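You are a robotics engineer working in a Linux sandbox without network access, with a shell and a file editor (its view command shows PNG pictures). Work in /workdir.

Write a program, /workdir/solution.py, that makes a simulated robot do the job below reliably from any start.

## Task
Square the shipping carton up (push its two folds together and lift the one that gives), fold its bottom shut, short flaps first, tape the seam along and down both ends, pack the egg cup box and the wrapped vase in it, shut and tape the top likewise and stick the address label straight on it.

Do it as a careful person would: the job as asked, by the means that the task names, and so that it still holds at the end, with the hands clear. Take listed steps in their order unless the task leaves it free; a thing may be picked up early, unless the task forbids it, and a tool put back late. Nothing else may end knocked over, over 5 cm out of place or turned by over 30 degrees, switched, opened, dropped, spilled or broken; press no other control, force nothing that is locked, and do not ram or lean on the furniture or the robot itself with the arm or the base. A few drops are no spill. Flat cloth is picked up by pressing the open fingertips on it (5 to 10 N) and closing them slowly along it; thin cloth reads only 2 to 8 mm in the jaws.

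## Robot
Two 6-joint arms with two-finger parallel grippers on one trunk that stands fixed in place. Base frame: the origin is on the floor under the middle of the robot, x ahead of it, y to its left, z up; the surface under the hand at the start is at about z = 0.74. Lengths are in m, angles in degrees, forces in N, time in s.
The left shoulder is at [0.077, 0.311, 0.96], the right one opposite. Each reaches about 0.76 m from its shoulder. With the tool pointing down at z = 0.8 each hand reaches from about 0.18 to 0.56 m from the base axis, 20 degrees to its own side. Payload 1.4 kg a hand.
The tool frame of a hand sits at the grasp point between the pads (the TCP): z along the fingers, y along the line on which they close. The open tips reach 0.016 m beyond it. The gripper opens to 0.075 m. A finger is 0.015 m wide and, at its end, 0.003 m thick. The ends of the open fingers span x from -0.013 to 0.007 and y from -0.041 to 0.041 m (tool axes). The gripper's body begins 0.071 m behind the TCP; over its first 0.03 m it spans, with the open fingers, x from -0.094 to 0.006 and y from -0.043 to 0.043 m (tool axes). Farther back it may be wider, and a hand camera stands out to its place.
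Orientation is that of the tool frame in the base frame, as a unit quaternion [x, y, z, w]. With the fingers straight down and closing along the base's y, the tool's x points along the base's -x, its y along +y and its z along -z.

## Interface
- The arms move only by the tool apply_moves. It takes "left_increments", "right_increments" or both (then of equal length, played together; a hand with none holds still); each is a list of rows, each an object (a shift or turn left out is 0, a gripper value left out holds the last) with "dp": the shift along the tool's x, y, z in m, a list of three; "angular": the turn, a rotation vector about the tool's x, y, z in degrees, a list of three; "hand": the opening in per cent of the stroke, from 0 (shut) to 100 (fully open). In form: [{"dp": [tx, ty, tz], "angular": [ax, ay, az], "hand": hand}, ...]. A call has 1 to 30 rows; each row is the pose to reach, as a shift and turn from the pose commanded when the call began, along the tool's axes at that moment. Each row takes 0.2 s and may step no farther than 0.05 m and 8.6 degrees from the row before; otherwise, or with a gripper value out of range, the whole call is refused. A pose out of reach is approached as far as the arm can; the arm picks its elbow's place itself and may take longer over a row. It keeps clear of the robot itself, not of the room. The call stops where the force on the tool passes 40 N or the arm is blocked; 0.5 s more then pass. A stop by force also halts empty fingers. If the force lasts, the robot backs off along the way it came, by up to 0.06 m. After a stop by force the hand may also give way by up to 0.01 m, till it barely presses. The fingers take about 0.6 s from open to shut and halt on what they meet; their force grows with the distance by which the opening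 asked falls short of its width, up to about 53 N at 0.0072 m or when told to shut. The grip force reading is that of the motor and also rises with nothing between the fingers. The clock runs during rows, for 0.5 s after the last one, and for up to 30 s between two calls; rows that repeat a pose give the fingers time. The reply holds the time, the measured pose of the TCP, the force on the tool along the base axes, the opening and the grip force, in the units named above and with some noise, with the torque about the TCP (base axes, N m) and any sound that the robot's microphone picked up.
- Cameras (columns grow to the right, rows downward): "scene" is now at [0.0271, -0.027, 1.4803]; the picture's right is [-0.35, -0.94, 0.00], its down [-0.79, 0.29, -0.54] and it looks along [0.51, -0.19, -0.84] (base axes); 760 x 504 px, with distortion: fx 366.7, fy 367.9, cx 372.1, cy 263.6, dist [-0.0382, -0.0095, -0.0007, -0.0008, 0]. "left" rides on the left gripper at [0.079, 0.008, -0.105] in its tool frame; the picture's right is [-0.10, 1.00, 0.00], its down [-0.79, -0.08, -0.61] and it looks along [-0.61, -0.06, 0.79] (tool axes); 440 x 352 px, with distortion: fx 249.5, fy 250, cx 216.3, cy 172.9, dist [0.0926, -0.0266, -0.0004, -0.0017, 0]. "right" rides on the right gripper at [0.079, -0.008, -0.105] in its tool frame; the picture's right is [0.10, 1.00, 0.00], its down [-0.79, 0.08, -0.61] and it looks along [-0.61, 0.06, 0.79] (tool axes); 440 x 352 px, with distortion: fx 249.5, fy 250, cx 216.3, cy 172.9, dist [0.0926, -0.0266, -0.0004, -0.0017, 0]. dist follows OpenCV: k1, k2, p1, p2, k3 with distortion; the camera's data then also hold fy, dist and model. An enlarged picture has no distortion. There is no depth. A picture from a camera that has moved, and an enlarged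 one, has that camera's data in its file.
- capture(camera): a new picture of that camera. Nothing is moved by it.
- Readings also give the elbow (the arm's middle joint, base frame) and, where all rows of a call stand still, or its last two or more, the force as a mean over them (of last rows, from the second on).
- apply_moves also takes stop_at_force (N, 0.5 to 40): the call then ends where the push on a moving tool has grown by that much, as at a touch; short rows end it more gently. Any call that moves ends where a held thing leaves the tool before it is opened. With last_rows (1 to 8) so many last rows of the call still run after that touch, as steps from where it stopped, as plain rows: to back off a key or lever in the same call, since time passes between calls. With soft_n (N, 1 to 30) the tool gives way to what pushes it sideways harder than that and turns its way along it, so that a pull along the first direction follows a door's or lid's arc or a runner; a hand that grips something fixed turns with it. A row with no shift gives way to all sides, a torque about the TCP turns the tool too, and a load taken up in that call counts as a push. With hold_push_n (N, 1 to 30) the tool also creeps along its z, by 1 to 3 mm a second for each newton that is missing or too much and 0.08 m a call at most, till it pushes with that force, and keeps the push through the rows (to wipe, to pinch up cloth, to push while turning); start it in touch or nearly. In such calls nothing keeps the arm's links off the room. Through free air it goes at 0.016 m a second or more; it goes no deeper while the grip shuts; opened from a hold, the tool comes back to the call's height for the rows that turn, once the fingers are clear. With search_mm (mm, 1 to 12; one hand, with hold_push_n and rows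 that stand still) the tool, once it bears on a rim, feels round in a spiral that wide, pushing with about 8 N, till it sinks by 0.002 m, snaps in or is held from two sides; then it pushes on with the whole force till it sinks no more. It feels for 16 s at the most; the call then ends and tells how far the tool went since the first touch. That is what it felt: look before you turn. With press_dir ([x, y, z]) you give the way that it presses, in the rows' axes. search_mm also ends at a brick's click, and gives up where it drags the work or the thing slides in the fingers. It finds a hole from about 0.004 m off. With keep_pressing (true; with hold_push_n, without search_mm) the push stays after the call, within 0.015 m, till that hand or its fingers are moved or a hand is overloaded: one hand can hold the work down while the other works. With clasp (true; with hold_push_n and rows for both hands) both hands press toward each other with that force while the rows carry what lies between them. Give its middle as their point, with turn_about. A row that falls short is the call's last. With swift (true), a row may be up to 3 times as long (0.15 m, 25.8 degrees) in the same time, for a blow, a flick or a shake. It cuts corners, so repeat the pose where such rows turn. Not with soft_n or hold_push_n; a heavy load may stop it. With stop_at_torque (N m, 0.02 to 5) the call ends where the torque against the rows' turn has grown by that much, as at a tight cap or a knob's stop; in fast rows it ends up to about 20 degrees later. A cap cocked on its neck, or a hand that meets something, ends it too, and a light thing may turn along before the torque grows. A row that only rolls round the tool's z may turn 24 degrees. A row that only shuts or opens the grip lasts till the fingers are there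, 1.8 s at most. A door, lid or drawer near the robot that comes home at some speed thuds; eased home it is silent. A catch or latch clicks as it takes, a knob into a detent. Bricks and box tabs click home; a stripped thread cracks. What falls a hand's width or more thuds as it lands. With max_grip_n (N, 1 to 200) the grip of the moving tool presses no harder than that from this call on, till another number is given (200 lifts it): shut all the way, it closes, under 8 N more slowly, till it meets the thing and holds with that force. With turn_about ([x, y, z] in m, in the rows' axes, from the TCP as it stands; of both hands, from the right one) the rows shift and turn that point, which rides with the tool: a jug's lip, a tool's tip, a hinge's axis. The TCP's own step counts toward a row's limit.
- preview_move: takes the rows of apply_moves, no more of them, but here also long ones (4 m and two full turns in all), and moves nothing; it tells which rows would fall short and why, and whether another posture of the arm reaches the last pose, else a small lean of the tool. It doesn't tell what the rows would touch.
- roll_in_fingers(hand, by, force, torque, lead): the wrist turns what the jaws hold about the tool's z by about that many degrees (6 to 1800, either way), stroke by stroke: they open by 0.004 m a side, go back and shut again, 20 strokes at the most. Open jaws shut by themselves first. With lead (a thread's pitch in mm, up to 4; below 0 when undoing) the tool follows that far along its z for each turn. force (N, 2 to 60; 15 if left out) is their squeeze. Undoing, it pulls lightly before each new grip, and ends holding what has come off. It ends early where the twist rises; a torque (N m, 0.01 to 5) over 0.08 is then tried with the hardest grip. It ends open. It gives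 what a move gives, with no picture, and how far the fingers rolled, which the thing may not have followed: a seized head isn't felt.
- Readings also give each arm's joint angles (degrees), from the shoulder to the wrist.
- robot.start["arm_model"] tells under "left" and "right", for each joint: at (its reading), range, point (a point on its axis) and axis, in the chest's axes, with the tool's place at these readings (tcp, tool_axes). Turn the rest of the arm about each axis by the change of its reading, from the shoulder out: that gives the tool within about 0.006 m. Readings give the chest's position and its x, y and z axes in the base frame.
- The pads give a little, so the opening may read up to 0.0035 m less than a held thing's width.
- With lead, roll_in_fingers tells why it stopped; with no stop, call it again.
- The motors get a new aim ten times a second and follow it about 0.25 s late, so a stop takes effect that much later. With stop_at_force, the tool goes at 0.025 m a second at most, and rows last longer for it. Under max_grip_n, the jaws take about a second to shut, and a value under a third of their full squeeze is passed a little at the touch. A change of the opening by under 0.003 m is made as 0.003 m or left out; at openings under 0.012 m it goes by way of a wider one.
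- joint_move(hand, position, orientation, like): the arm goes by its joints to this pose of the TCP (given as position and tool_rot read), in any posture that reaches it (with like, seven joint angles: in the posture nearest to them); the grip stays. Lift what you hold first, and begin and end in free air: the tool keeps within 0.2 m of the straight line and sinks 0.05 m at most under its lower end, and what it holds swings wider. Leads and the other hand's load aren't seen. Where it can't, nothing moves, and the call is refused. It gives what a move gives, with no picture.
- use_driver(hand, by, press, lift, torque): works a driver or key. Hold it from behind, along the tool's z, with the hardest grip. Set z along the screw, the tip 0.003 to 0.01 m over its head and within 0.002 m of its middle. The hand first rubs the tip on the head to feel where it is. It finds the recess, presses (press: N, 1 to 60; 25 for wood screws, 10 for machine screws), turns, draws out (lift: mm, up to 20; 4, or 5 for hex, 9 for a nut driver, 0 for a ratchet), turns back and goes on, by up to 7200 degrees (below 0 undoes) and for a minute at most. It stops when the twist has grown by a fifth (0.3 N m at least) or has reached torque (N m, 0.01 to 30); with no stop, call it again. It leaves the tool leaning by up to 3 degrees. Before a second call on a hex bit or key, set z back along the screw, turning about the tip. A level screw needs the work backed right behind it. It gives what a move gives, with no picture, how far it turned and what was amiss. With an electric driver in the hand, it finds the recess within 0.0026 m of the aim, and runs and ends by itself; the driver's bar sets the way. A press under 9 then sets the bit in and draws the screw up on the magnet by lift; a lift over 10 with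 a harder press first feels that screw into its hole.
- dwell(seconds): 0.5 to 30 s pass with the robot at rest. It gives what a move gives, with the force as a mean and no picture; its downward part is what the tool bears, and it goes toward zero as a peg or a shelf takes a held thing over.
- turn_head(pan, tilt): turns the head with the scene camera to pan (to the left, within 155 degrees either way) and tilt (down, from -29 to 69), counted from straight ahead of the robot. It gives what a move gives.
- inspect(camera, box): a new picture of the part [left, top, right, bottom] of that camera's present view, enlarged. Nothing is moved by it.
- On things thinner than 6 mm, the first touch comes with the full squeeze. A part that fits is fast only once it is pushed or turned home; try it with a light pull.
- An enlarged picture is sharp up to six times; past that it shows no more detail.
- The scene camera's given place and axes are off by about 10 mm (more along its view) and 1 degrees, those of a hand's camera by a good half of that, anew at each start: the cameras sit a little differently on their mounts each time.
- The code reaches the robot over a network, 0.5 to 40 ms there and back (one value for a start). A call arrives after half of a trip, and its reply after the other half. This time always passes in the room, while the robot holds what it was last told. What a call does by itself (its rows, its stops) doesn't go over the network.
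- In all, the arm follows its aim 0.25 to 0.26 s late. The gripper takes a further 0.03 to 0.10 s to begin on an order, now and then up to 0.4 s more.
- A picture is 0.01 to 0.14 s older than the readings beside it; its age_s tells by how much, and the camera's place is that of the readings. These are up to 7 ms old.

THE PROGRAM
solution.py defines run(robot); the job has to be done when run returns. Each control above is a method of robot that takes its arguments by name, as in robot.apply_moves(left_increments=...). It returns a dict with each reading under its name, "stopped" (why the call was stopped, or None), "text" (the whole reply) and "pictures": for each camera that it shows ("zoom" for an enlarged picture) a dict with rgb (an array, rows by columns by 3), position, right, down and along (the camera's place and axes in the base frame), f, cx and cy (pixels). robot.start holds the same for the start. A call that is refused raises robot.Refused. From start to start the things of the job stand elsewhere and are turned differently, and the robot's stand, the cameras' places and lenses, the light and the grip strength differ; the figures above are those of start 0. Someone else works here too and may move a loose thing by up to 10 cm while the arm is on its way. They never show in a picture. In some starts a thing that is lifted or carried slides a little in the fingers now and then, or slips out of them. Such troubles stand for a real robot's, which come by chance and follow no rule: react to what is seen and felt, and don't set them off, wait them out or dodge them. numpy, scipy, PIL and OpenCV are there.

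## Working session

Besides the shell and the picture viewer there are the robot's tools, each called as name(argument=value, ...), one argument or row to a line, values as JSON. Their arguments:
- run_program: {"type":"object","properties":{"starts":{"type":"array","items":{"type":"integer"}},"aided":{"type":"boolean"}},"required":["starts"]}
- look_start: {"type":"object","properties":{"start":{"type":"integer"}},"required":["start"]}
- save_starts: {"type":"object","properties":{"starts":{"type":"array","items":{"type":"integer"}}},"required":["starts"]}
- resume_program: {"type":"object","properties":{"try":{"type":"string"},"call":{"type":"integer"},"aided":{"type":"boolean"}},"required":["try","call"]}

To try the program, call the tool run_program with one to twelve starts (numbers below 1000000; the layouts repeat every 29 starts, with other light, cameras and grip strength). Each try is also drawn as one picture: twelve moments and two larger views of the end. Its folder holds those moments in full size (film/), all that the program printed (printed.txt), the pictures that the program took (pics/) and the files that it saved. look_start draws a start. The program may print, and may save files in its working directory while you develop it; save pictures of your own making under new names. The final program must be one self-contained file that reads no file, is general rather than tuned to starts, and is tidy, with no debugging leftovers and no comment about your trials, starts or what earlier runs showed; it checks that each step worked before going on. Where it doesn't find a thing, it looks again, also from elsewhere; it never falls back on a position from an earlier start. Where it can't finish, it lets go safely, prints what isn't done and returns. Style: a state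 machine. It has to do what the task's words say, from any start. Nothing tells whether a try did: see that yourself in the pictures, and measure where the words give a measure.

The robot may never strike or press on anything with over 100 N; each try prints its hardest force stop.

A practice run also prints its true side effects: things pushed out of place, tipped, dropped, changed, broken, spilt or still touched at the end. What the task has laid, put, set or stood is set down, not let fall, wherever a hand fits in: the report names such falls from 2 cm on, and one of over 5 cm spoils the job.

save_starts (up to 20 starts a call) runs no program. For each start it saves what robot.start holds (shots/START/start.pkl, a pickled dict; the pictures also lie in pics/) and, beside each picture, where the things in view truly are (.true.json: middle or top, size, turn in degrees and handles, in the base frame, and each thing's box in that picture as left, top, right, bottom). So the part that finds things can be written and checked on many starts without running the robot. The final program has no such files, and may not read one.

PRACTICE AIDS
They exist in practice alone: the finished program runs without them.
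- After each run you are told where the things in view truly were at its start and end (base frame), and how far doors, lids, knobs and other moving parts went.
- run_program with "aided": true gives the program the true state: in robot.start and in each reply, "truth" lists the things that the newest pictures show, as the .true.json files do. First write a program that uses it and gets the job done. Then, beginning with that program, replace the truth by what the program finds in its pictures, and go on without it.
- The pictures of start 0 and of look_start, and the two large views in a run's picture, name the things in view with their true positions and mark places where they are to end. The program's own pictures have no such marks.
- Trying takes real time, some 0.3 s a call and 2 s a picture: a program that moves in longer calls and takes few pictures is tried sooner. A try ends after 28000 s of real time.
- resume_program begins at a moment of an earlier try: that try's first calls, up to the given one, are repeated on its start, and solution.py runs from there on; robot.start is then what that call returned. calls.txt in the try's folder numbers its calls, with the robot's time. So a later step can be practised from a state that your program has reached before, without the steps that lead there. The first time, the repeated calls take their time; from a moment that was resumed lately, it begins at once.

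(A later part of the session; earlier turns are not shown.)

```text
truly, at the start (base frame, m): shipping carton middle [0.492, 0.033, 0.742], turned -78.0 degrees; egg cup box middle [0.296, 0.178, 0.763], turned -131.0 degrees; shipping carton inside top [0.446, 0.022, 0.813], turned -78.0 degrees; wrapped vase middle [0.481, 0.292, 0.762], turned 62.0 degrees; address label middle [0.448, -0.346, 0.815], turned -81.0 degrees; shipping carton back bottom flap middle [0.436, -0.123, 0.751], turned to 0.0 degrees (shut 90.0, open 0.0); shipping carton front bottom flap middle [0.406, 0.013, 0.742], turned to 0.0 degrees (shut 90.0, open 0.0); shipping carton left bottom flap middle [0.403, 0.044, 0.748], turned to 0.0 degrees (shut 90.0, open 0.0); shipping carton back wall middle [0.523, -0.104, 0.751], turned to 178.0 degrees (shut 90.0, open 0.0); shipping carton left wall middle [0.486, 0.062, 0.748], turned to 2.0 degrees (shut 90.0, open 0.0); shipping carton left top flap middle [0.569, 0.08, 0.748], turned to 0.0 degrees (shut 90.0, open 0.0); shipping carton back top flap middle [0.609, -0.085, 0.751], turned to 0.0 degrees (shut 90.0, open 0.0); label feeder middle [0.474, -0.342, 0.777], turned -81.0 degrees; shipping carton front top flap middle [0.579, 0.052, 0.742], turned to 0.0 degrees (shut 90.0, open 0.0)
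truly, at the end (base frame, m): shipping carton middle [0.478, -0.047, 0.795], turned -162.0 degrees; egg cup box middle [0.45, 0.049, 0.77], turned -161.0 degrees; shipping carton inside top [0.456, 0.021, 0.748], turned -162.0 degrees; wrapped vase middle [0.465, -0.019, 0.769], turned 14.0 degrees; address label middle [0.461, 0.001, 0.85], turned -72.0 degrees; label feeder middle [0.474, -0.342, 0.777], turned -80.0 degrees; shipping carton back wall middle [0.433, 0.089, 0.795], turned to 90.2 degrees (shut 90.0, open 0.0); shipping carton back top flap middle [0.444, 0.056, 0.848], turned to 90.1 degrees (shut 90.0, open 0.0); shipping carton right top flap middle [0.393, 0.001, 0.844], turned to 90.0 degrees (shut 90.0, open 0.0); red tape gun middle [0.65, -0.417, 0.769], turned 86.0 degrees; shipping carton left top flap middle [0.518, 0.042, 0.844], turned to 90.0 degrees (shut 90.0, open 0.0); shipping carton front top flap middle [0.467, -0.013, 0.848], turned to 90.3 degrees (shut 90.0, open 0.0); shipping carton right wall middle [0.359, -0.01, 0.795], turned to 89.8 degrees (shut 90.0, open 0.0); shipping carton back bottom flap middle [0.444, 0.056, 0.742], turned to 90.0 degrees (shut 90.0, open 0.0); shipping carton left wall middle [0.552, 0.053, 0.795], turned to 89.8 degrees (shut 90.0, open 0.0); shipping carton right bottom flap middle [0.393, 0.001, 0.745], turned to 89.7 degrees (shut 90.0, open 0.0)
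truly, parts that move: shipping carton back bottom flap turns from 90 (shut) to 0 (open) degrees: 0 at the start, -15.6 to 90.4 on the way, 90 at the end; shipping carton front bottom flap turns from 90 (shut) to 0 (open) degrees: 0 at the start, -1.1 to 90.3 on the way, 90 at the end; shipping carton left bottom flap turns from 90 (shut) to 0 (open) degrees: 0 at the start, 0 to 150.3 on the way, 89.7 at the end; shipping carton back wall turns from 90 (shut) to 0 (open) degrees: 178 at the start, 45 to 178 on the way, 90.2 at the end; shipping carton left wall turns from 90 (shut) to 0 (open) degrees: 2 at the start, 2 to 135.1 on the way, 89.8 at the end; shipping carton left top flap turns from 90 (shut) to 0 (open) degrees: 0 at the start, -1.9 to 134.9 on the way, 90 at the end; shipping carton back top flap turns from 90 (shut) to 0 (open) degrees: 0 at the start, -1.2 to 90.3 on the way, 90.1 at the end; shipping carton front top flap turns from 90 (shut) to 0 (open) degrees: 0 at the start, -0.3 to 90.3 on the way, 90.3 at the end
Trouble while trying to move the wares out of the way: the egg cup box is not in the hand.
Trouble while trying to take the tape gun: the tape gun's handle does not turn flat in the jaws.
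  ~ 370 heard: snap
  ~ 606 heard: rip, snap, rip
  ~ 645 heard: snap, rip
  ~ 651 heard: snap
 SURVEY@0 CLEAR@39 CLEAR@63 CLEAR@88 DRAW_IN@108 OPEN_UP@125 SQUARE@147 SQUARE@173 STAND_UP@176 FOLD_SHORT@193 FOLD_LONG@217 REACH_GUN@251 TAKE_GUN@257 REACH_GUN@277 REACH_GUN@292 TAKE_GUN@298 SET_GUN@313 TAPE_UP@327 TAPE_ALONG@336 TAPE_OVER@351 TAPE_DOWN@357 CUT_TAPE@366 CHECK_TAPE@372 LAY_GUN@382 TURN_OVER@398 TURN_OVER@429 FETCH2@433 PACK2@448 FETCH2@460 PACK2@478 FETCH2@493 FOLD_SHORT2@499 FOLD_LONG2@533 REACH_GUN2@571 TAKE_GUN2@577 SET_GUN2@593 TAPE_UP2@608 TAPE_ALONG2@617 TAPE_OVER2@633 TAPE_DOWN2@640 CUT_TAPE2@647 CHECK_TAPE2@653 LAY_GUN2@663 TAKE_LABEL2@678 STICK_LABEL2@715 RUB_LABEL2@734 TIDY2@750 -> DONE 755 2047s bb=90 bt=90 fb=90 ft=90 lb=89 lt=90 lw=89 rb=89 rt=90 front [0.478, -0.047, 0.795] -162/90
label [ 1. 21. 55.] 0 []

start 1177: the program ran to its end; ended at 1099 s after 829 calls; force stops 0; side effects: none; picture: runs/134_start1177/film.png
truly, at the start (base frame, m): shipping carton middle [0.456, 0.035, 0.742], turned -74.0 degrees; egg cup box middle [0.375, 0.216, 0.763], turned 103.0 degrees; shipping carton inside top [0.411, 0.022, 0.813], turned -74.0 degrees; wrapped vase middle [0.592, 0.208, 0.762], turned 24.0 degrees; address label middle [0.448, -0.318, 0.815], turned -109.0 degrees; shipping carton back bottom flap middle [0.41, -0.124, 0.751], turned to 0.0 degrees (shut 90.0, open 0.0); shipping carton front bottom flap middle [0.371, 0.01, 0.742], turned to 0.0 degrees (shut 90.0, open 0.0); shipping carton left bottom flap middle [0.366, 0.04, 0.748], turned to 0.0 degrees (shut 90.0, open 0.0); shipping carton back wall middle [0.495, -0.099, 0.751], turned to 178.0 degrees (shut 90.0, open 0.0); shipping carton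 left wall middle [0.447, 0.064, 0.748], turned to 2.0 degrees (shut 90.0, open 0.0); label feeder middle [0.473, -0.327, 0.777], turned -109.0 degrees; shipping carton left top flap middle [0.529, 0.088, 0.748], turned to 0.0 degrees (shut 90.0, open 0.0); shipping carton back top flap middle [0.58, -0.074, 0.751], turned to 0.0 degrees (shut 90.0, open 0.0); shipping carton front top flap middle [0.541, 0.06, 0.742], turned to 0.0 degrees (shut 90.0, open 0.0)
truly, at the end (base frame, m): shipping carton middle [0.476, -0.045, 0.795], turned -161.0 degrees; egg cup box middle [0.446, 0.05, 0.77], turned -161.0 degrees; shipping carton inside top [0.453, 0.023, 0.748], turned -161.0 degrees; wrapped vase middle [0.469, -0.016, 0.769], turned 18.0 degrees; address label middle [0.456, 0.008, 0.851], turned -72.0 degrees; label feeder middle [0.473, -0.327, 0.777], turned -109.0 degrees; shipping carton back wall middle [0.429, 0.091, 0.795], turned to 90.3 degrees (shut 90.0, open 0.0); shipping carton back top flap middle [0.44, 0.057, 0.848], turned to 90.2 degrees (shut 90.0, open 0.0); shipping carton right top flap middle [0.39, 0.001, 0.844], turned to 89.9 degrees (shut 90.0, open 0.0); shipping carton left top flap middle [0.515, 0.044, 0.844], turned to 89.9 degrees (shut 90.0, open 0.0); shipping carton front top flap middle [0.464, -0.012, 0.848], turned to 90.3 degrees (shut 90.0, open 0.0); shipping carton right wall middle [0.356, -0.01, 0.795], turned to 89.7 degrees (shut 90.0, open 0.0); shipping carton back bottom flap middle [0.44, 0.057, 0.742], turned to 90.0 degrees (shut 90.0, open 0.0); shipping carton left wall middle [0.549, 0.055, 0.795], turned to 89.7 degrees (shut 90.0, open 0.0); shipping carton right bottom flap middle [0.39, 0.001,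 0.745], turned to 89.7 degrees (shut 90.0, open 0.0); shipping carton left bottom flap middle [0.515, 0.044, 0.745], turned to 89.7 degrees (shut 90.0, open 0.0)
truly, parts that move: shipping carton back bottom flap turns from 90 (shut) to 0 (open) degrees: 0 at the start, -15.3 to 90.4 on the way, 90 at the end; shipping carton front bottom flap turns from 90 (shut) to 0 (open) degrees: 0 at the start, -1.7 to 90.4 on the way, 90 at the end; shipping carton left bottom flap turns from 90 (shut) to 0 (open) degrees: 0 at the start, 0 to 150.9 on the way, 89.7 at the end; shipping carton back wall turns from 90 (shut) to 0 (open) degrees: 178 at the start, 45 to 178 on the way, 90.3 at the end; shipping carton left wall turns from 90 (shut) to 0 (open) degrees: 2 at the start, 2 to 135.1 on the way, 89.7 at the end; shipping carton left top flap turns from 90 (shut) to 0 (open) degrees: 0 at the start, -0.7 to 135 on the way, 89.9 at the end; shipping carton back top flap turns from 90 (shut) to 0 (open) degrees: 0 at the start, -0.1 to 90.3 on the way, 90.2 at the end; shipping carton front top flap turns from 90 (shut) to 0 (open) degrees: 0 at the start, -0.8 to 90.3 on the way, 90.3 at the end
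Trouble while trying to take the tape gun: the move was stopped: stopped in row 7 (right hand): the held thing left the tool; the commanded pose is now the measured one.
Trouble while trying to take the tape gun: the move was stopped: stopped in row 6 (right hand): the held thing left the tool; the commanded pose is now the measured one.
  ~ 369 heard: snap
  ~ 603 heard: rip, snap, rip
  ~ 643 heard: snap, rip
  ~ 649 heard: snap
Trouble while trying to lay the tape gun down: the move was stopped: stopped in row 6 (right hand): the held thing left the tool; the commanded pose is now the measured one.
Trouble while trying to put the tape gun back: the right hand cannot reach [ 0.83 -0.36  0.79].
Trouble while trying to put the tape gun back: the right hand cannot reach [ 0.83 -0.36  0.79].
Trouble while trying to put the tape gun back: the right hand cannot reach [ 0.83 -0.36  0.79].
Trouble while trying to put the tape gun back: the right hand cannot reach [ 0.83 -0.36  0.79].
Trouble while trying to put the tape gun back: the right hand cannot reach [ 0.83 -0.36  0.79].
Trouble while trying to put the tape gun back: the right hand cannot reach [ 0.83 -0.36  0.79].
Trouble while trying to put the tape gun back: the right hand cannot reach [ 0.83 -0.36  0.79].
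 SURVEY@0 CLEAR@39 CLEAR@62 DRAW_IN@81 OPEN_UP@98 SQUARE@119 SQUARE@143 STAND_UP@146 FOLD_SHORT@163 FOLD_LONG@196 REACH_GUN@232 REACH_GUN@247 TAKE_GUN@253 REACH_GUN@276 TAKE_GUN@282 REACH_GUN@301 TAKE_GUN@303 SET_GUN@306 TAPE_UP@322 TAPE_ALONG@333 TAPE_OVER@348 TAPE_DOWN@356 CUT_TAPE@365 CHECK_TAPE@371 LAY_GUN@381 TURN_OVER@397 TURN_OVER@425 FETCH2@429 PACK2@445 FETCH2@458 PACK2@473 FETCH2@486 FOLD_SHORT2@492 FOLD_LONG2@527 REACH_GUN2@566 TAKE_GUN2@572 SET_GUN2@589 TAPE_UP2@605 TAPE_ALONG2@614 TAPE_OVER2@631 TAPE_DOWN2@638 CUT_TAPE2@645 CHECK_TAPE2@651 LAY_GUN2@661 LAY_GUN2@676 TAKE_LABEL2@678 STICK_LABEL2@716 RUB_LABEL2@736 TIDY2@751 TIDY2@762 TIDY2@773 TIDY2@784 TIDY2@795 TIDY2@806 TIDY2@817 -> TIDY 827 2109s bb=90 bt=90 fb=90 ft=90 lb=89 lt=89 lw=89 rb=89 rt=89 front [0.476, -0.045, 0.795] -161/90

start 1178: the program ran to its end; ended at 1031 s after 743 calls; force stops 0; side effects: none; picture: runs/134_start1178/film.png
truly, at the start (base frame, m): egg cup box middle [0.458, 0.146, 0.763], turned -177.0 degrees; shipping carton inside top [0.424, 0.025, 0.813], turned 176.0 degrees; wrapped vase middle [0.613, 0.173, 0.762], turned 83.0 degrees; address label middle [0.385, -0.326, 0.815], turned -94.0 degrees; shipping carton back top flap middle [0.275, -0.101, 0.751], turned to 0.0 degrees (shut 90.0, open 0.0); shipping carton back wall middle [0.281, -0.013, 0.751], turned to 178.0 degrees (shut 90.0, open 0.0); shipping carton back bottom flap middle [0.287, 0.076, 0.751], turned to 0.0 degrees (shut 90.0, open 0.0); shipping carton front top flap middle [0.414, -0.111, 0.742], turned to 0.0 degrees (shut 90.0, open 0.0); shipping carton left top flap middle [0.445, -0.109, 0.748], turned to 0.0 degrees (shut 90.0, open 0.0); shipping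 carton front bottom flap middle [0.426, 0.066, 0.742], turned to 0.0 degrees (shut 90.0, open 0.0); shipping carton left bottom flap middle [0.456, 0.06, 0.748], turned to 0.0 degrees (shut 90.0, open 0.0); shipping carton left wall middle [0.45, -0.024, 0.748], turned to 2.0 degrees (shut 90.0, open 0.0); label feeder middle [0.411, -0.327, 0.777], turned -94.0 degrees
truly, at the end (base frame, m): shipping carton middle [0.477, -0.048, 0.795], turned -161.0 degrees; egg cup box middle [0.449, 0.048, 0.77], turned -161.0 degrees; shipping carton inside top [0.454, 0.02, 0.748], turned -161.0 degrees; wrapped vase middle [0.46, -0.019, 0.769], turned 19.0 degrees; address label middle [0.462, 0.0, 0.85], turned -71.0 degrees; label feeder middle [0.411, -0.327, 0.777], turned -94.0 degrees; shipping carton back wall middle [0.43, 0.088, 0.795], turned to 90.3 degrees (shut 90.0, open 0.0); shipping carton back top flap middle [0.441, 0.054, 0.848], turned to 90.1 degrees (shut 90.0, open 0.0); red tape gun middle [0.639, -0.435, 0.769], turned 72.0 degrees; shipping carton right top flap middle [0.391, -0.002, 0.844], turned to 89.9 degrees (shut 90.0, open 0.0); shipping carton left top flap middle [0.516, 0.041, 0.844], turned to 89.9 degrees (shut 90.0, open 0.0); shipping carton front top flap middle [0.465, -0.014, 0.848], turned to 90.2 degrees (shut 90.0, open 0.0); shipping carton right wall middle [0.357, -0.013, 0.795], turned to 89.7 degrees (shut 90.0, open 0.0); shipping carton back bottom flap middle [0.441, 0.054, 0.742], turned to 90.0 degrees (shut 90.0, open 0.0); shipping carton left wall middle [0.55, 0.053, 0.795], turned to 89.7 degrees (shut 90.0, open 0.0); shipping carton right bottom flap middle [0.391, -0.002, 0.745], turned to 89.7 degrees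 (shut 90.0, open 0.0)
truly, parts that move: shipping carton back top flap turns from 90 (shut) to 0 (open) degrees: 0 at the start, -1.6 to 90.4 on the way, 90.1 at the end; shipping carton back wall turns from 90 (shut) to 0 (open) degrees: 178 at the start, 45 to 178 on the way, 90.3 at the end; shipping carton back bottom flap turns from 90 (shut) to 0 (open) degrees: 0 at the start, -14.8 to 90.4 on the way, 90 at the end; shipping carton front top flap turns from 90 (shut) to 0 (open) degrees: 0 at the start, -0.9 to 90.3 on the way, 90.2 at the end; shipping carton left top flap turns from 90 (shut) to 0 (open) degrees: 0 at the start, -0.8 to 134.9 on the way, 89.9 at the end; shipping carton front bottom flap turns from 90 (shut) to 0 (open) degrees: 0 at the start, -0.9 to 90.3 on the way, 90 at the end; shipping carton left bottom flap turns from 90 (shut) to 0 (open) degrees: 0 at the start, 0 to 149.1 on the way, 89.7 at the end; shipping carton left wall turns from 90 (shut) to 0 (open) degrees: 2 at the start, 2 to 135.1 on the way, 89.7 at the end
  ~ 355 heard: snap
  ~ 629 heard: snap, rip
  ~ 634 heard: snap, rip
  ~ 641 heard: snap
 SURVEY@0 CLEAR@39 CLEAR@61 DRAW_IN@85 OPEN_UP@138 SQUARE@159 SQUARE@184 STAND_UP@187 FOLD_SHORT@203 FOLD_LONG@236 REACH_GUN@271 TAKE_GUN@277 SET_GUN@293 TAPE_UP@307 TAPE_ALONG@317 TAPE_OVER@334 TAPE_DOWN@342 CUT_TAPE@351 CHECK_TAPE@357 LAY_GUN@367 TURN_OVER@380 TURN_OVER@411 FETCH2@415 PACK2@434 FETCH2@448 PACK2@462 FETCH2@475 FOLD_SHORT2@481 FOLD_LONG2@517 REACH_GUN2@554 TAKE_GUN2@560 SET_GUN2@575 TAPE_UP2@590 TAPE_ALONG2@599 TAPE_OVER2@616 TAPE_DOWN2@624 CUT_TAPE2@631 CHECK_TAPE2@636 LAY_GUN2@646 TAKE_LABEL2@662 STICK_LABEL2@699 RUB_LABEL2@720 TIDY2@735 -> DONE 740 2043s bb=90 bt=90 fb=90 ft=90 lb=89 lt=89 lw=89 rb=89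 rt=89 front [0.477, -0.048, 0.795] -161/90
label [-2. 22. 55.] 0 []

start 1180: the program ran to its end; ended at 539 s after 403 calls; force stops 0; side effects: none; picture: runs/134_start1180/film.png
truly, at the start (base frame, m): shipping carton middle [0.475, -0.036, 0.742], turned -101.0 degrees; egg cup box middle [0.542, 0.18, 0.763], turned -159.0 degrees; shipping carton inside top [0.429, -0.027, 0.813], turned -101.0 degrees; wrapped vase middle [0.675, 0.145, 0.762], turned -114.0 degrees; address label middle [0.356, -0.326, 0.815], turned -106.0 degrees; shipping carton back bottom flap middle [0.362, -0.157, 0.751], turned to 0.0 degrees (shut 90.0, open 0.0); shipping carton front bottom flap middle [0.388, -0.019, 0.742], turned to 0.0 degrees (shut 90.0, open 0.0); shipping carton left bottom flap middle [0.398, 0.009, 0.748], turned to 0.0 degrees (shut 90.0, open 0.0); shipping carton back wall middle [0.45, -0.173, 0.751], turned to 178.0 degrees (shut 90.0, open 0.0); label feeder middle [0.381, -0.333, 0.777], turned -106.0 degrees; shipping carton left wall middle [0.481, -0.006, 0.748], turned to 2.0 degrees (shut 90.0, open 0.0); shipping carton back top flap middle [0.537, -0.19, 0.751], turned to 0.0 degrees (shut 90.0, open 0.0); shipping carton front top flap middle [0.563, -0.052, 0.742], turned to 0.0 degrees (shut 90.0, open 0.0); shipping carton left top flap middle [0.565, -0.022, 0.748], turned to 0.0 degrees (shut 90.0, open 0.0)
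truly, at the end (base frame, m): shipping carton middle [0.402, -0.065, 0.864], turned -25.0 degrees; egg cup box middle [0.321, 0.579, 0.763], turned -140.0 degrees; wrapped vase middle [0.431, 0.49, 0.762], turned 40.0 degrees; address label middle [0.356, -0.326, 0.815], turned -106.0 degrees; label feeder middle [0.381, -0.333, 0.777], turned -106.0 degrees; shipping carton front bottom flap middle [0.414, -0.039, 0.939], turned to 53.0 degrees (shut 90.0, open 0.0); shipping carton left wall middle [0.343, 0.042, 0.864], turned to 87.2 degrees (shut 90.0, open 0.0); shipping carton left bottom flap middle [0.375, 0.025, 0.913], turned to 90.0 degrees (shut 90.0, open 0.0); shipping carton back bottom flap middle [0.457, 0.036, 0.939], turned to 53.0 degrees (shut 90.0, open 0.0); shipping carton back wall middle [0.469, 0.062, 0.864], turned to 92.8 degrees (shut 90.0, open 0.0); shipping carton front top flap middle [0.402, -0.064, 0.775], turned to 1.8 degrees (shut 90.0, open 0.0); shipping carton right bottom flap middle [0.496, -0.028, 0.912], turned to 91.4 degrees (shut 90.0, open 0.0); shipping carton left top flap middle [0.343, 0.042, 0.779], turned to -0.0 degrees (shut 90.0, open 0.0); shipping carton right wall middle [0.528, -0.045, 0.864], turned to 87.2 degrees (shut 90.0, open 0.0); shipping carton back top flap middle [0.469, 0.062, 0.775], turned to 0.4 degrees (shut 90.0, open 0.0); shipping carton right top flap middle [0.527, -0.045, 0.779], turned to -0.0 degrees (shut 90.0, open 0.0)
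truly, parts that move: shipping carton back bottom flap turns from 90 (shut) to 0 (open) degrees: 0 at the start, -16.1 to 90.3 on the way, 53 at the end; shipping carton front bottom flap turns from 90 (shut) to 0 (open) degrees: 0 at the start, -0.9 to 90.3 on the way, 53 at the end; shipping carton left bottom flap turns from 90 (shut) to 0 (open) degrees: 0 at the start, 0 to 148.9 on the way, 90 at the end; shipping carton back wall turns from 90 (shut) to 0 (open) degrees: 178 at the start, 45 to 178 on the way, 92.8 at the end; shipping carton left wall turns from 90 (shut) to 0 (open) degrees: 2 at the start, 2 to 135.1 on the way, 87.2 at the end; shipping carton back top flap turns from 90 (shut) to 0 (open) degrees: 0 at the start, -2.6 to 2.1 on the way, 0.4 at the end; shipping carton front top flap turns from 90 (shut) to 0 (open) degrees: 0 at the start, 0 to 4.8 on the way, 1.8 at the end; shipping carton left top flap turns from 90 (shut) to 0 (open) degrees: 0 at the start, 0 to 0 on the way, -0 at the end
Trouble while trying to move the wares out of the way: the fingers landed on the wrapped vase.
Trouble while trying to get the tape gun within reach: the right hand cannot reach [ 0.81 -0.39  0.79].
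Trouble while trying to get the tape gun within reach: the right hand cannot reach [ 0.81 -0.39  0.79].
Trouble while trying to get the tape gun within reach: the right hand cannot reach [ 0.81 -0.39  0.79].
Trouble while trying to get the tape gun within reach: the right hand cannot reach [ 0.81 -0.39  0.79].
Trouble while trying to get the tape gun within reach: the right hand cannot reach [ 0.81 -0.39  0.79].
Trouble while trying to get the tape gun within reach: the right hand cannot reach [ 0.81 -0.4   0.79].
Trouble while trying to get the tape gun within reach: the right hand cannot reach [ 0.81 -0.39  0.79].
Trouble while trying to get the tape gun within reach: the right hand cannot reach [ 0.81 -0.39  0.79].
Trouble while trying to get the tape gun within reach: the right hand cannot reach [ 0.81 -0.39  0.79].
Trouble while trying to get the tape gun within reach: the right hand cannot reach [ 0.81 -0.39  0.79].
Trouble while trying to get the tape gun within reach: the right hand cannot reach [ 0.81 -0.39  0.79].
Trouble while trying to get the tape gun within reach: the right hand cannot reach [ 0.81 -0.39  0.79].
 SURVEY@0 CLEAR@39 CLEAR@61 CLEAR@82 CLEAR@102 DRAW_IN@124 OPEN_UP@156 SQUARE@177 SQUARE@203 STAND_UP@206 FOLD_SHORT@224 FOLD_LONG@247 REACH_GUN@282 REACH_GUN@292 REACH_GUN@302 REACH_GUN@312 REACH_GUN@322 REACH_GUN@332 REACH_GUN@342 REACH_GUN@352 REACH_GUN@362 REACH_GUN@372 REACH_GUN@382 REACH_GUN@392 -> REACH_GUN 401 1049s bb=53 fb=53 lb=90 lw=87 rb=91 front [0.402, -0.065, 0.864] -25/90

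start 1181: the program ran to its end; ended at 1004 s after 750 calls; force stops 0; side effects: none; picture: runs/134_start1181/film.png
truly, at the start (base frame, m): shipping carton middle [0.417, 0.068, 0.742], turned -127.0 degrees; egg cup box middle [0.449, 0.313, 0.763], turned 74.0 degrees; shipping carton inside top [0.38, 0.096, 0.813], turned -127.0 degrees; wrapped vase middle [0.611, 0.326, 0.762], turned 83.0 degrees; address label middle [0.352, -0.268, 0.815], turned -73.0 degrees; shipping carton back wall middle [0.333, -0.044, 0.751], turned to 178.0 degrees (shut 90.0, open 0.0); shipping carton back bottom flap middle [0.262, 0.009, 0.751], turned to 0.0 degrees (shut 90.0, open 0.0); shipping carton left bottom flap middle [0.367, 0.143, 0.748], turned to 0.0 degrees (shut 90.0, open 0.0); shipping carton back top flap middle [0.404, -0.098, 0.751], turned to 0.0 degrees (shut 90.0, open 0.0); shipping carton front bottom flap middle [0.346, 0.121, 0.742], turned to 0.0 degrees (shut 90.0, open 0.0); shipping carton left wall middle [0.435, 0.092, 0.748], turned to 2.0 degrees (shut 90.0, open 0.0); label feeder middle [0.376, -0.26, 0.777], turned -73.0 degrees; shipping carton front top flap middle [0.488, 0.014, 0.742], turned to 0.0 degrees (shut 90.0, open 0.0); shipping carton left top flap middle [0.503, 0.041, 0.748], turned to 0.0 degrees (shut 90.0, open 0.0)
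truly, at the end (base frame, m): shipping carton middle [0.481, -0.045, 0.795], turned -159.0 degrees; egg cup box middle [0.453, 0.048, 0.77], turned 23.0 degrees; shipping carton inside top [0.456, 0.022, 0.748], turned -159.0 degrees; wrapped vase middle [0.463, -0.019, 0.769], turned 17.0 degrees; address label middle [0.467, 0.009, 0.85], turned -69.0 degrees; label feeder middle [0.376, -0.261, 0.777], turned -73.0 degrees; shipping carton back wall middle [0.43, 0.089, 0.795], turned to 90.3 degrees (shut 90.0, open 0.0); shipping carton back top flap middle [0.443, 0.056, 0.848], turned to 90.1 degrees (shut 90.0, open 0.0); shipping carton right top flap middle [0.394, -0.001, 0.844], turned to 89.9 degrees (shut 90.0, open 0.0); shipping carton left top flap middle [0.517, 0.045, 0.844], turned to 89.9 degrees (shut 90.0, open 0.0); shipping carton right wall middle [0.36, -0.014, 0.795], turned to 89.7 degrees (shut 90.0, open 0.0); shipping carton front top flap middle [0.469, -0.012, 0.848], turned to 90.2 degrees (shut 90.0, open 0.0); red tape gun middle [0.667, -0.339, 0.769], turned 92.0 degrees; shipping carton back bottom flap middle [0.443, 0.056, 0.742], turned to 90.0 degrees (shut 90.0, open 0.0); shipping carton left wall middle [0.551, 0.058, 0.795], turned to 89.7 degrees (shut 90.0, open 0.0); shipping carton right bottom flap middle [0.394, -0.001, 0.745], turned to 89.7 degrees (shut 90.0, open 0.0)
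truly, parts that move: shipping carton back wall turns from 90 (shut) to 0 (open) degrees: 178 at the start, 45 to 178 on the way, 90.3 at the end; shipping carton back bottom flap turns from 90 (shut) to 0 (open) degrees: 0 at the start, -14.8 to 90.4 on the way, 90 at the end; shipping carton left bottom flap turns from 90 (shut) to 0 (open) degrees: 0 at the start, 0 to 148.1 on the way, 89.7 at the end; shipping carton back top flap turns from 90 (shut) to 0 (open) degrees: 0 at the start, -1.5 to 90.4 on the way, 90.1 at the end; shipping carton front bottom flap turns from 90 (shut) to 0 (open) degrees: 0 at the start, -1.9 to 90.4 on the way, 90 at the end; shipping carton left wall turns from 90 (shut) to 0 (open) degrees: 2 at the start, 2 to 135.1 on the way, 89.7 at the end; shipping carton front top flap turns from 90 (shut) to 0 (open) degrees: 0 at the start, -2.1 to 90.3 on the way, 90.2 at the end; shipping carton left top flap turns from 90 (shut) to 0 (open) degrees: 0 at the start, -0.5 to 134.9 on the way, 89.9 at the end
  ~ 345 heard: snap
Trouble while trying to pick up a ware: the fingers landed on the wrapped vase.
  ~ 637 heard: snap, rip
  ~ 643 heard: snap
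 SURVEY@0 CLEAR@39 CLEAR@62 DRAW_IN@86 OPEN_UP@116 SQUARE@138 SQUARE@165 STAND_UP@168 FOLD_SHORT@185 FOLD_LONG@208 REACH_GUN@241 REACH_GUN@257 TAKE_GUN@263 SET_GUN@279 TAPE_UP@295 TAPE_ALONG@306 TAPE_OVER@323 TAPE_DOWN@332 CUT_TAPE@341 CHECK_TAPE@347 LAY_GUN@357 TURN_OVER@371 TURN_OVER@401 FETCH2@405 FETCH2@422 PACK2@441 FETCH2@456 PACK2@471 FETCH2@484 FOLD_SHORT2@490 FOLD_LONG2@523 REACH_GUN2@562 TAKE_GUN2@568 SET_GUN2@584 TAPE_UP2@599 TAPE_ALONG2@608 TAPE_OVER2@625 TAPE_DOWN2@632 CUT_TAPE2@639 CHECK_TAPE2@645 LAY_GUN2@655 TAKE_LABEL2@670 STICK_LABEL2@706 RUB_LABEL2@727 TIDY2@742 -> DONE 747 2116s bb=90 bt=90 fb=90 ft=90 lb=89 lt=89 lw=89 rb=89 rt=89 front [0.481, -0.045, 0.795] -159/90
label [-6. 16. 55.] 0 []

start 1184: the program ran to its end; ended at 977 s after 725 calls; force stops 0; side effects: none; picture: runs/134_start1184/film.png
truly, at the start (base frame, m): shipping carton middle [0.457, 0.093, 0.742], turned -97.0 degrees; egg cup box middle [0.466, 0.287, 0.763], turned 46.0 degrees; shipping carton inside top [0.411, 0.099, 0.813], turned -97.0 degrees; wrapped vase middle [0.63, 0.259, 0.762], turned -90.0 degrees; address label middle [0.347, -0.272, 0.815], turned -115.0 degrees; shipping carton back bottom flap middle [0.351, -0.035, 0.751], turned to 0.0 degrees (shut 90.0, open 0.0); shipping carton back wall middle [0.44, -0.046, 0.751], turned to 178.0 degrees (shut 90.0, open 0.0); label feeder middle [0.37, -0.283, 0.777], turned -115.0 degrees; shipping carton front bottom flap middle [0.369, 0.104, 0.742], turned to 0.0 degrees (shut 90.0, open 0.0); shipping carton back top flap middle [0.528, -0.057, 0.751], turned to 0.0 degrees (shut 90.0, open 0.0); shipping carton left bottom flap middle [0.377, 0.133, 0.748], turned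 to 0.0 degrees (shut 90.0, open 0.0); shipping carton left wall middle [0.461, 0.122, 0.748], turned to 2.0 degrees (shut 90.0, open 0.0); shipping carton front top flap middle [0.545, 0.081, 0.742], turned to 0.0 degrees (shut 90.0, open 0.0); shipping carton left top flap middle [0.545, 0.112, 0.748], turned to 0.0 degrees (shut 90.0, open 0.0); red tape gun middle [0.63, -0.339, 0.769], turned 64.0 degrees
truly, at the end (base frame, m): shipping carton middle [0.481, -0.049, 0.795], turned -160.0 degrees; egg cup box middle [0.452, 0.046, 0.77], turned 20.0 degrees; shipping carton inside top [0.456, 0.018, 0.748], turned -160.0 degrees; wrapped vase middle [0.473, -0.019, 0.769], turned -160.0 degrees; address label middle [0.461, 0.005, 0.851], turned -70.0 degrees; label feeder middle [0.37, -0.283, 0.777], turned -115.0 degrees; shipping carton back wall middle [0.431, 0.085, 0.795], turned to 90.3 degrees (shut 90.0, open 0.0); shipping carton back top flap middle [0.443, 0.052, 0.848], turned to 90.1 degrees (shut 90.0, open 0.0); red tape gun middle [0.623, -0.328, 0.769], turned 63.0 degrees; shipping carton right top flap middle [0.394, -0.005, 0.844], turned to 89.9 degrees (shut 90.0, open 0.0); shipping carton left top flap middle [0.518, 0.041, 0.844], turned to 89.9 degrees (shut 90.0, open 0.0); shipping carton right wall middle [0.361, -0.017, 0.795], turned to 89.7 degrees (shut 90.0, open 0.0); shipping carton front top flap middle [0.469, -0.016, 0.848], turned to 90.2 degrees (shut 90.0, open 0.0); shipping carton back bottom flap middle [0.443, 0.052, 0.742], turned to 90.0 degrees (shut 90.0, open 0.0); shipping carton left wall middle [0.552, 0.054, 0.795], turned to 89.7 degrees (shut 90.0, open 0.0); shipping carton right bottom flap middle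 [0.394, -0.005, 0.745], turned to 89.7 degrees (shut 90.0, open 0.0)
truly, parts that move: shipping carton back bottom flap turns from 90 (shut) to 0 (open) degrees: 0 at the start, -15.6 to 90.4 on the way, 90 at the end; shipping carton back wall turns from 90 (shut) to 0 (open) degrees: 178 at the start, 45 to 178 on the way, 90.3 at the end; shipping carton front bottom flap turns from 90 (shut) to 0 (open) degrees: 0 at the start, -0.8 to 90.4 on the way, 90 at the end; shipping carton back top flap turns from 90 (shut) to 0 (open) degrees: 0 at the start, -1.2 to 90.4 on the way, 90.1 at the end; shipping carton left bottom flap turns from 90 (shut) to 0 (open) degrees: 0 at the start, 0 to 149.8 on the way, 89.7 at the end; shipping carton left wall turns from 90 (shut) to 0 (open) degrees: 2 at the start, 2 to 135 on the way, 89.7 at the end; shipping carton front top flap turns from 90 (shut) to 0 (open) degrees: 0 at the start, -1.8 to 90.3 on the way, 90.2 at the end; shipping carton left top flap turns from 90 (shut) to 0 (open) degrees: 0 at the start, -0.2 to 134.8 on the way, 89.9 at the end
Trouble while trying to move the wares out of the way: the egg cup box is not in the hand.
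  ~ 335 heard: snap
  ~ 610 heard: snap, rip
  ~ 616 heard: snap
 SURVEY@0 CLEAR@39 CLEAR@59 CLEAR@82 DRAW_IN@107 OPEN_UP@122 SQUARE@144 SQUARE@172 STAND_UP@175 FOLD_SHORT@192 FOLD_LONG@214 REACH_GUN@250 TAKE_GUN@256 SET_GUN@274 TAPE_UP@289 TAPE_ALONG@299 TAPE_OVER@315 TAPE_DOWN@322 CUT_TAPE@331 CHECK_TAPE@337 LAY_GUN@347 TURN_OVER@362 TURN_OVER@391 FETCH2@395 PACK2@410 FETCH2@425 PACK2@442 FETCH2@455 FOLD_SHORT2@461 FOLD_LONG2@495 REACH_GUN2@535 TAKE_GUN2@541 SET_GUN2@559 TAPE_UP2@574 TAPE_ALONG2@583 TAPE_OVER2@598 TAPE_DOWN2@605 CUT_TAPE2@612 CHECK_TAPE2@618 LAY_GUN2@628 TAKE_LABEL2@644 STICK_LABEL2@681 RUB_LABEL2@701 TIDY2@717 -> DONE 722 1976s bb=90 bt=90 fb=90 ft=90 lb=89 lt=89 lw=89 rb=89 rt=89 front [0.481, -0.049, 0.795] -160/90
label [ 0. 14. 56.] 0 []

start 1185: the program ran to its end; ended at 988 s after 732 calls; force stops 0; side effects: none; picture: runs/134_start1185/film.png
truly, at the start (base frame, m): shipping carton middle [0.489, 0.036, 0.742], turned -106.0 degrees; egg cup box middle [0.483, 0.247, 0.763], turned -19.0 degrees; shipping carton inside top [0.444, 0.049, 0.813], turned -106.0 degrees; wrapped vase middle [0.595, 0.328, 0.762], turned 103.0 degrees; address label middle [0.407, -0.326, 0.815], turned -103.0 degrees; shipping carton left bottom flap middle [0.416, 0.088, 0.748], turned to 0.0 degrees (shut 90.0, open 0.0); shipping carton front bottom flap middle [0.404, 0.06, 0.742], turned to 0.0 degrees (shut 90.0, open 0.0); shipping carton left wall middle [0.497, 0.065, 0.748], turned to 2.0 degrees (shut 90.0, open 0.0); shipping carton back bottom flap middle [0.365, -0.074, 0.751], turned to 0.0 degrees (shut 90.0, open 0.0); shipping carton left top flap middle [0.579, 0.041, 0.748], turned to 0.0 degrees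 (shut 90.0, open 0.0); shipping carton back wall middle [0.451, -0.099, 0.751], turned to 178.0 degrees (shut 90.0, open 0.0); shipping carton front top flap middle [0.575, 0.011, 0.742], turned to 0.0 degrees (shut 90.0, open 0.0); shipping carton back top flap middle [0.536, -0.123, 0.751], turned to 0.0 degrees (shut 90.0, open 0.0); label feeder middle [0.432, -0.332, 0.777], turned -103.0 degrees
truly, at the end (base frame, m): shipping carton middle [0.474, -0.045, 0.795], turned -160.0 degrees; egg cup box middle [0.446, 0.049, 0.77], turned 20.0 degrees; shipping carton inside top [0.449, 0.023, 0.748], turned -160.0 degrees; wrapped vase middle [0.461, -0.017, 0.769], turned 17.0 degrees; address label middle [0.457, 0.01, 0.85], turned -70.0 degrees; label feeder middle [0.432, -0.332, 0.777], turned -103.0 degrees; shipping carton back wall middle [0.424, 0.09, 0.795], turned to 90.3 degrees (shut 90.0, open 0.0); shipping carton back top flap middle [0.436, 0.057, 0.848], turned to 90.2 degrees (shut 90.0, open 0.0); shipping carton right top flap middle [0.387, 0.0, 0.844], turned to 89.9 degrees (shut 90.0, open 0.0); shipping carton left top flap middle [0.511, 0.045, 0.844], turned to 89.9 degrees (shut 90.0, open 0.0); shipping carton front top flap middle [0.462, -0.011, 0.848], turned to 90.2 degrees (shut 90.0, open 0.0); shipping carton right wall middle [0.353, -0.012, 0.795], turned to 89.7 degrees (shut 90.0, open 0.0); shipping carton back bottom flap middle [0.436, 0.057, 0.742], turned to 90.0 degrees (shut 90.0, open 0.0); shipping carton left wall middle [0.545, 0.058, 0.795], turned to 89.7 degrees (shut 90.0, open 0.0); shipping carton right bottom flap middle [0.387, 0.0, 0.745], turned to 89.7 degrees (shut 90.0, open 0.0); shipping carton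 left bottom flap middle [0.511, 0.045, 0.745], turned to 89.7 degrees (shut 90.0, open 0.0)
truly, parts that move: shipping carton left bottom flap turns from 90 (shut) to 0 (open) degrees: 0 at the start, 0 to 150.3 on the way, 89.7 at the end; shipping carton front bottom flap turns from 90 (shut) to 0 (open) degrees: 0 at the start, -1.5 to 90.4 on the way, 90 at the end; shipping carton left wall turns from 90 (shut) to 0 (open) degrees: 2 at the start, 2 to 135.1 on the way, 89.7 at the end; shipping carton back bottom flap turns from 90 (shut) to 0 (open) degrees: 0 at the start, -16.4 to 90.4 on the way, 90 at the end; shipping carton left top flap turns from 90 (shut) to 0 (open) degrees: 0 at the start, -1.6 to 134.9 on the way, 89.9 at the end; shipping carton back wall turns from 90 (shut) to 0 (open) degrees: 178 at the start, 45 to 178 on the way, 90.3 at the end; shipping carton front top flap turns from 90 (shut) to 0 (open) degrees: 0 at the start, -0.4 to 90.3 on the way, 90.2 at the end; shipping carton back top flap turns from 90 (shut) to 0 (open) degrees: 0 at the start, -1.3 to 90.4 on the way, 90.2 at the end
  ~ 347 heard: snap
  ~ 622 heard: snap, rip
  ~ 628 heard: snap
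 SURVEY@0 CLEAR@39 CLEAR@63 DRAW_IN@88 OPEN_UP@105 SQUARE@127 SQUARE@155 STAND_UP@158 FOLD_SHORT@175 FOLD_LONG@210 REACH_GUN@247 REACH_GUN@260 TAKE_GUN@266 SET_GUN@282 TAPE_UP@301 TAPE_ALONG@311 TAPE_OVER@326 TAPE_DOWN@334 CUT_TAPE@343 CHECK_TAPE@349 LAY_GUN@359 TURN_OVER@372 TURN_OVER@402 FETCH2@406 PACK2@422 FETCH2@437 PACK2@453 FETCH2@467 FOLD_SHORT2@473 FOLD_LONG2@506 REACH_GUN2@544 TAKE_GUN2@550 SET_GUN2@566 TAPE_UP2@580 TAPE_ALONG2@591 TAPE_OVER2@608 TAPE_DOWN2@616 CUT_TAPE2@624 CHECK_TAPE2@630 LAY_GUN2@640 TAKE_LABEL2@655 STICK_LABEL2@690 RUB_LABEL2@709 TIDY2@724 -> DONE 729 2005s bb=90 bt=90 fb=90 ft=90 lb=89 lt=89 lw=89 rb=89 rt=89 front [0.474, -0.045, 0.795] -160/90
label [-3. 15. 55.] 0 []

start 1186: the program ran to its end; ended at 1274 s after 964 calls; force stops 0; side effects: parcel gun is still touched; parcel gun does not stay where it was left; picture: runs/134_start1186/film.png
truly, at the start (base frame, m): shipping carton middle [0.5, 0.148, 0.742], turned -67.0 degrees; egg cup box middle [0.506, 0.341, 0.763], turned 75.0 degrees; shipping carton inside top [0.457, 0.13, 0.813], turned -67.0 degrees; wrapped vase middle [0.688, 0.342, 0.762], turned -55.0 degrees; address label middle [0.489, -0.226, 0.815], turned -92.0 degrees; shipping carton back bottom flap middle [0.473, -0.016, 0.751], turned to 0.0 degrees (shut 90.0, open 0.0); shipping carton front bottom flap middle [0.419, 0.113, 0.742], turned to 0.0 degrees (shut 90.0, open 0.0); shipping carton right bottom flap middle [0.488, -0.042, 0.744], turned to -0.0 degrees (shut 90.0, open 0.0); shipping carton left bottom flap middle [0.41, 0.143, 0.748], turned to 0.0 degrees (shut 90.0, open 0.0); shipping carton back wall middle [0.555, 0.019, 0.751], turned to 178.0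 degrees (shut 90.0, open 0.0); label feeder middle [0.515, -0.227, 0.777], turned -92.0 degrees; shipping carton left wall middle [0.489, 0.176, 0.748], turned to 2.0 degrees (shut 90.0, open 0.0); shipping carton back top flap middle [0.637, 0.054, 0.751], turned to 0.0 degrees (shut 90.0, open 0.0); shipping carton front top flap middle [0.582, 0.182, 0.742], turned to 0.0 degrees (shut 90.0, open 0.0); shipping carton left top flap middle [0.567, 0.209, 0.748], turned to 0.0 degrees (shut 90.0, open 0.0)
truly, at the end (base frame, m): shipping carton middle [0.383, -0.01, 0.795], turned 150.0 degrees; egg cup box middle [0.441, 0.073, 0.77], turned -30.0 degrees; wrapped vase middle [0.399, 0.016, 0.769], turned -34.0 degrees; address label middle [0.489, -0.226, 0.815], turned -92.0 degrees; red tape gun middle [0.606, -0.075, 0.997], turned -167.0 degrees; shipping carton right top flap middle [0.361, 0.085, 0.849], turned to 82.8 degrees (shut 90.0, open 0.0); shipping carton front top flap middle [0.382, -0.012, 0.884], turned to -3.4 degrees (shut 90.0, open 0.0); shipping carton back top flap middle [0.448, 0.103, 0.881], turned to 21.6 degrees (shut 90.0, open 0.0); shipping carton right wall middle [0.331, 0.103, 0.795], turned to 89.8 degrees (shut 90.0, open 0.0); shipping carton left top flap middle [0.476, 0.019, 0.85], turned to 81.4 degrees (shut 90.0, open 0.0); shipping carton left wall middle [0.507, 0.001, 0.795], turned to 89.8 degrees (shut 90.0, open 0.0); shipping carton back wall middle [0.455, 0.114, 0.795], turned to 90.2 degrees (shut 90.0, open 0.0); shipping carton right bottom flap middle [0.362, 0.085, 0.746], turned to 89.7 degrees (shut 90.0, open 0.0); shipping carton front bottom flap middle [0.401, 0.021, 0.742], turned to 89.9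 degrees (shut 90.0, open 0.0); shipping carton back bottom flap middle [0.437, 0.083, 0.742], turned to 89.9 degrees (shut 90.0, open 0.0); label feeder middle [0.515, -0.227, 0.777], turned -92.0 degrees
truly, parts that move: shipping carton back bottom flap turns from 90 (shut) to 0 (open) degrees: 0 at the start, -15.1 to 90.4 on the way, 89.9 at the end; shipping carton front bottom flap turns from 90 (shut) to 0 (open) degrees: 0 at the start, -1.8 to 90.4 on the way, 89.9 at the end; shipping carton right bottom flap turns from 90 (shut) to 0 (open) degrees: -0 at the start, -0 to 149.4 on the way, 89.7 at the end; shipping carton left bottom flap turns from 90 (shut) to 0 (open) degrees: 0 at the start, 0 to 150.4 on the way, 89.7 at the end; shipping carton back wall turns from 90 (shut) to 0 (open) degrees: 178 at the start, 45 to 178 on the way, 90.2 at the end; shipping carton left wall turns from 90 (shut) to 0 (open) degrees: 2 at the start, 2 to 135.1 on the way, 89.8 at the end; shipping carton back top flap turns from 90 (shut) to 0 (open) degrees: 0 at the start, -1.2 to 66.2 on the way, 21.6 at the end; shipping carton front top flap turns from 90 (shut) to 0 (open) degrees: 0 at the start, -26 to 38.8 on the way, -3.4 at the end
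  ~ 431 heard: snap
Trouble while trying to check the taped seam: the move was stopped: stopped in row 9 (right hand): the arm was blocked; the commanded pose is now the measured one.
Trouble while trying to check the taped seam: the standing carton is not to be seen.
Trouble while trying to check the taped seam: the standing carton is not to be seen.
Trouble while trying to lay the tape gun down: the move was stopped: stopped in row 1 (right hand): the arm was blocked; the commanded pose is now the measured one.
Trouble while trying to lay the tape gun down: the move was stopped: stopped in row 1 (right hand): the arm was blocked; the commanded pose is now the measured one.
Trouble while trying to set the tape gun on the carton: the move was stopped: stopped in row 1 (right hand): the arm was blocked; the commanded pose is now the measured one.
Trouble while trying to set the tape gun on the carton: the standing carton is not to be seen.
Trouble while trying to set the tape gun on the carton: the move was stopped: stopped in row 5 (right hand): the arm was blocked; the commanded pose is now the measured one.
Trouble while trying to set the tape gun on the carton: the standing carton is not to be seen.
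 SURVEY@0 CLEAR@39 CLEAR@62 DRAW_IN@90 OPEN_UP@106 SQUARE@128 SQUARE@156 STAND_UP@159 FOLD_SHORT@176 FOLD_LONG@215 REACH_GUN@251 REACH_GUN@267 REACH_GUN@282 REACH_GUN@296 REACH_GUN@311 REACH_GUN@325 REACH_GUN@341 TAKE_GUN@347 SET_GUN@364 TAPE_UP@383 TAPE_ALONG@393 TAPE_OVER@410 TAPE_DOWN@418 CUT_TAPE@427 CHECK_TAPE@433 CHECK_TAPE@443 CHECK_TAPE@465 CHECK_TAPE@480 LAY_GUN@484 LAY_GUN@502 LAY_GUN@519 TURN_OVER@538 TURN_OVER@568 FETCH2@572 PACK2@589 FETCH2@604 PACK2@622 FETCH2@635 FOLD_SHORT2@641 FOLD_LONG2@676 REACH_GUN2@715 REACH_GUN2@729 REACH_GUN2@743 REACH_GUN2@757 REACH_GUN2@773 REACH_GUN2@788 TAKE_GUN2@794 SET_GUN2@811 REACH_GUN2@841 TAKE_GUN2@847 SET_GUN2@864 SET_GUN2@884 SET_GUN2@912 SET_GUN2@932 -> SET_GUN 962 2379s bb=89 bt=21 fb=89 lb=89 lt=81 lw=89 rb=89 rt=82 front [0.383, -0.01, 0.795] 150/90

start 1187: the program ran to its end; ended at 1023 s after 746 calls; force stops 0; side effects: none; picture: runs/134_start1187/film.png
truly, at the start (base frame, m): shipping carton middle [0.437, 0.092, 0.742], turned -99.0 degrees; egg cup box middle [0.449, 0.286, 0.763], turned 144.0 degrees; shipping carton inside top [0.39, 0.099, 0.813], turned -99.0 degrees; wrapped vase middle [0.601, 0.306, 0.762], turned -64.0 degrees; address label middle [0.386, -0.264, 0.815], turned -86.0 degrees; shipping carton back bottom flap middle [0.328, -0.033, 0.751], turned to 0.0 degrees (shut 90.0, open 0.0); shipping carton back wall middle [0.416, -0.046, 0.751], turned to 178.0 degrees (shut 90.0, open 0.0); shipping carton front bottom flap middle [0.349, 0.106, 0.742], turned to 0.0 degrees (shut 90.0, open 0.0); shipping carton left bottom flap middle [0.358, 0.135, 0.748], turned to 0.0 degrees (shut 90.0, open 0.0); label feeder middle [0.412, -0.262, 0.777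], turned -86.0 degrees; shipping carton back top flap middle [0.503, -0.06, 0.751], turned to 0.0 degrees (shut 90.0, open 0.0); shipping carton left wall middle [0.441, 0.122, 0.748], turned to 2.0 degrees (shut 90.0, open 0.0); shipping carton front top flap middle [0.525, 0.079, 0.742], turned to 0.0 degrees (shut 90.0, open 0.0); shipping carton left top flap middle [0.525, 0.109, 0.748], turned to 0.0 degrees (shut 90.0, open 0.0)
truly, at the end (base frame, m): shipping carton middle [0.479, -0.047, 0.795], turned -162.0 degrees; egg cup box middle [0.451, 0.048, 0.77], turned -161.0 degrees; shipping carton inside top [0.457, 0.022, 0.748], turned -162.0 degrees; wrapped vase middle [0.47, -0.018, 0.769], turned 15.0 degrees; address label middle [0.462, 0.007, 0.85], turned -73.0 degrees; label feeder middle [0.412, -0.262, 0.777], turned -86.0 degrees; shipping carton back wall middle [0.435, 0.09, 0.795], turned to 90.3 degrees (shut 90.0, open 0.0); shipping carton back top flap middle [0.446, 0.056, 0.848], turned to 90.1 degrees (shut 90.0, open 0.0); shipping carton right top flap middle [0.394, 0.001, 0.844], turned to 89.9 degrees (shut 90.0, open 0.0); shipping carton left top flap middle [0.52, 0.042, 0.844], turned to 89.9 degrees (shut 90.0, open 0.0); shipping carton front top flap middle [0.468, -0.013, 0.848], turned to 90.2 degrees (shut 90.0, open 0.0); shipping carton right wall middle [0.36, -0.01, 0.795], turned to 89.7 degrees (shut 90.0, open 0.0); shipping carton back bottom flap middle [0.446, 0.056, 0.742], turned to 90.0 degrees (shut 90.0, open 0.0); shipping carton left wall middle [0.554, 0.053, 0.795], turned to 89.7 degrees (shut 90.0, open 0.0); shipping carton right bottom flap middle [0.394, 0.001, 0.745], turned to 89.7 degrees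 (shut 90.0, open 0.0); shipping carton left bottom flap middle [0.52, 0.042, 0.745], turned to 89.7 degrees (shut 90.0, open 0.0)
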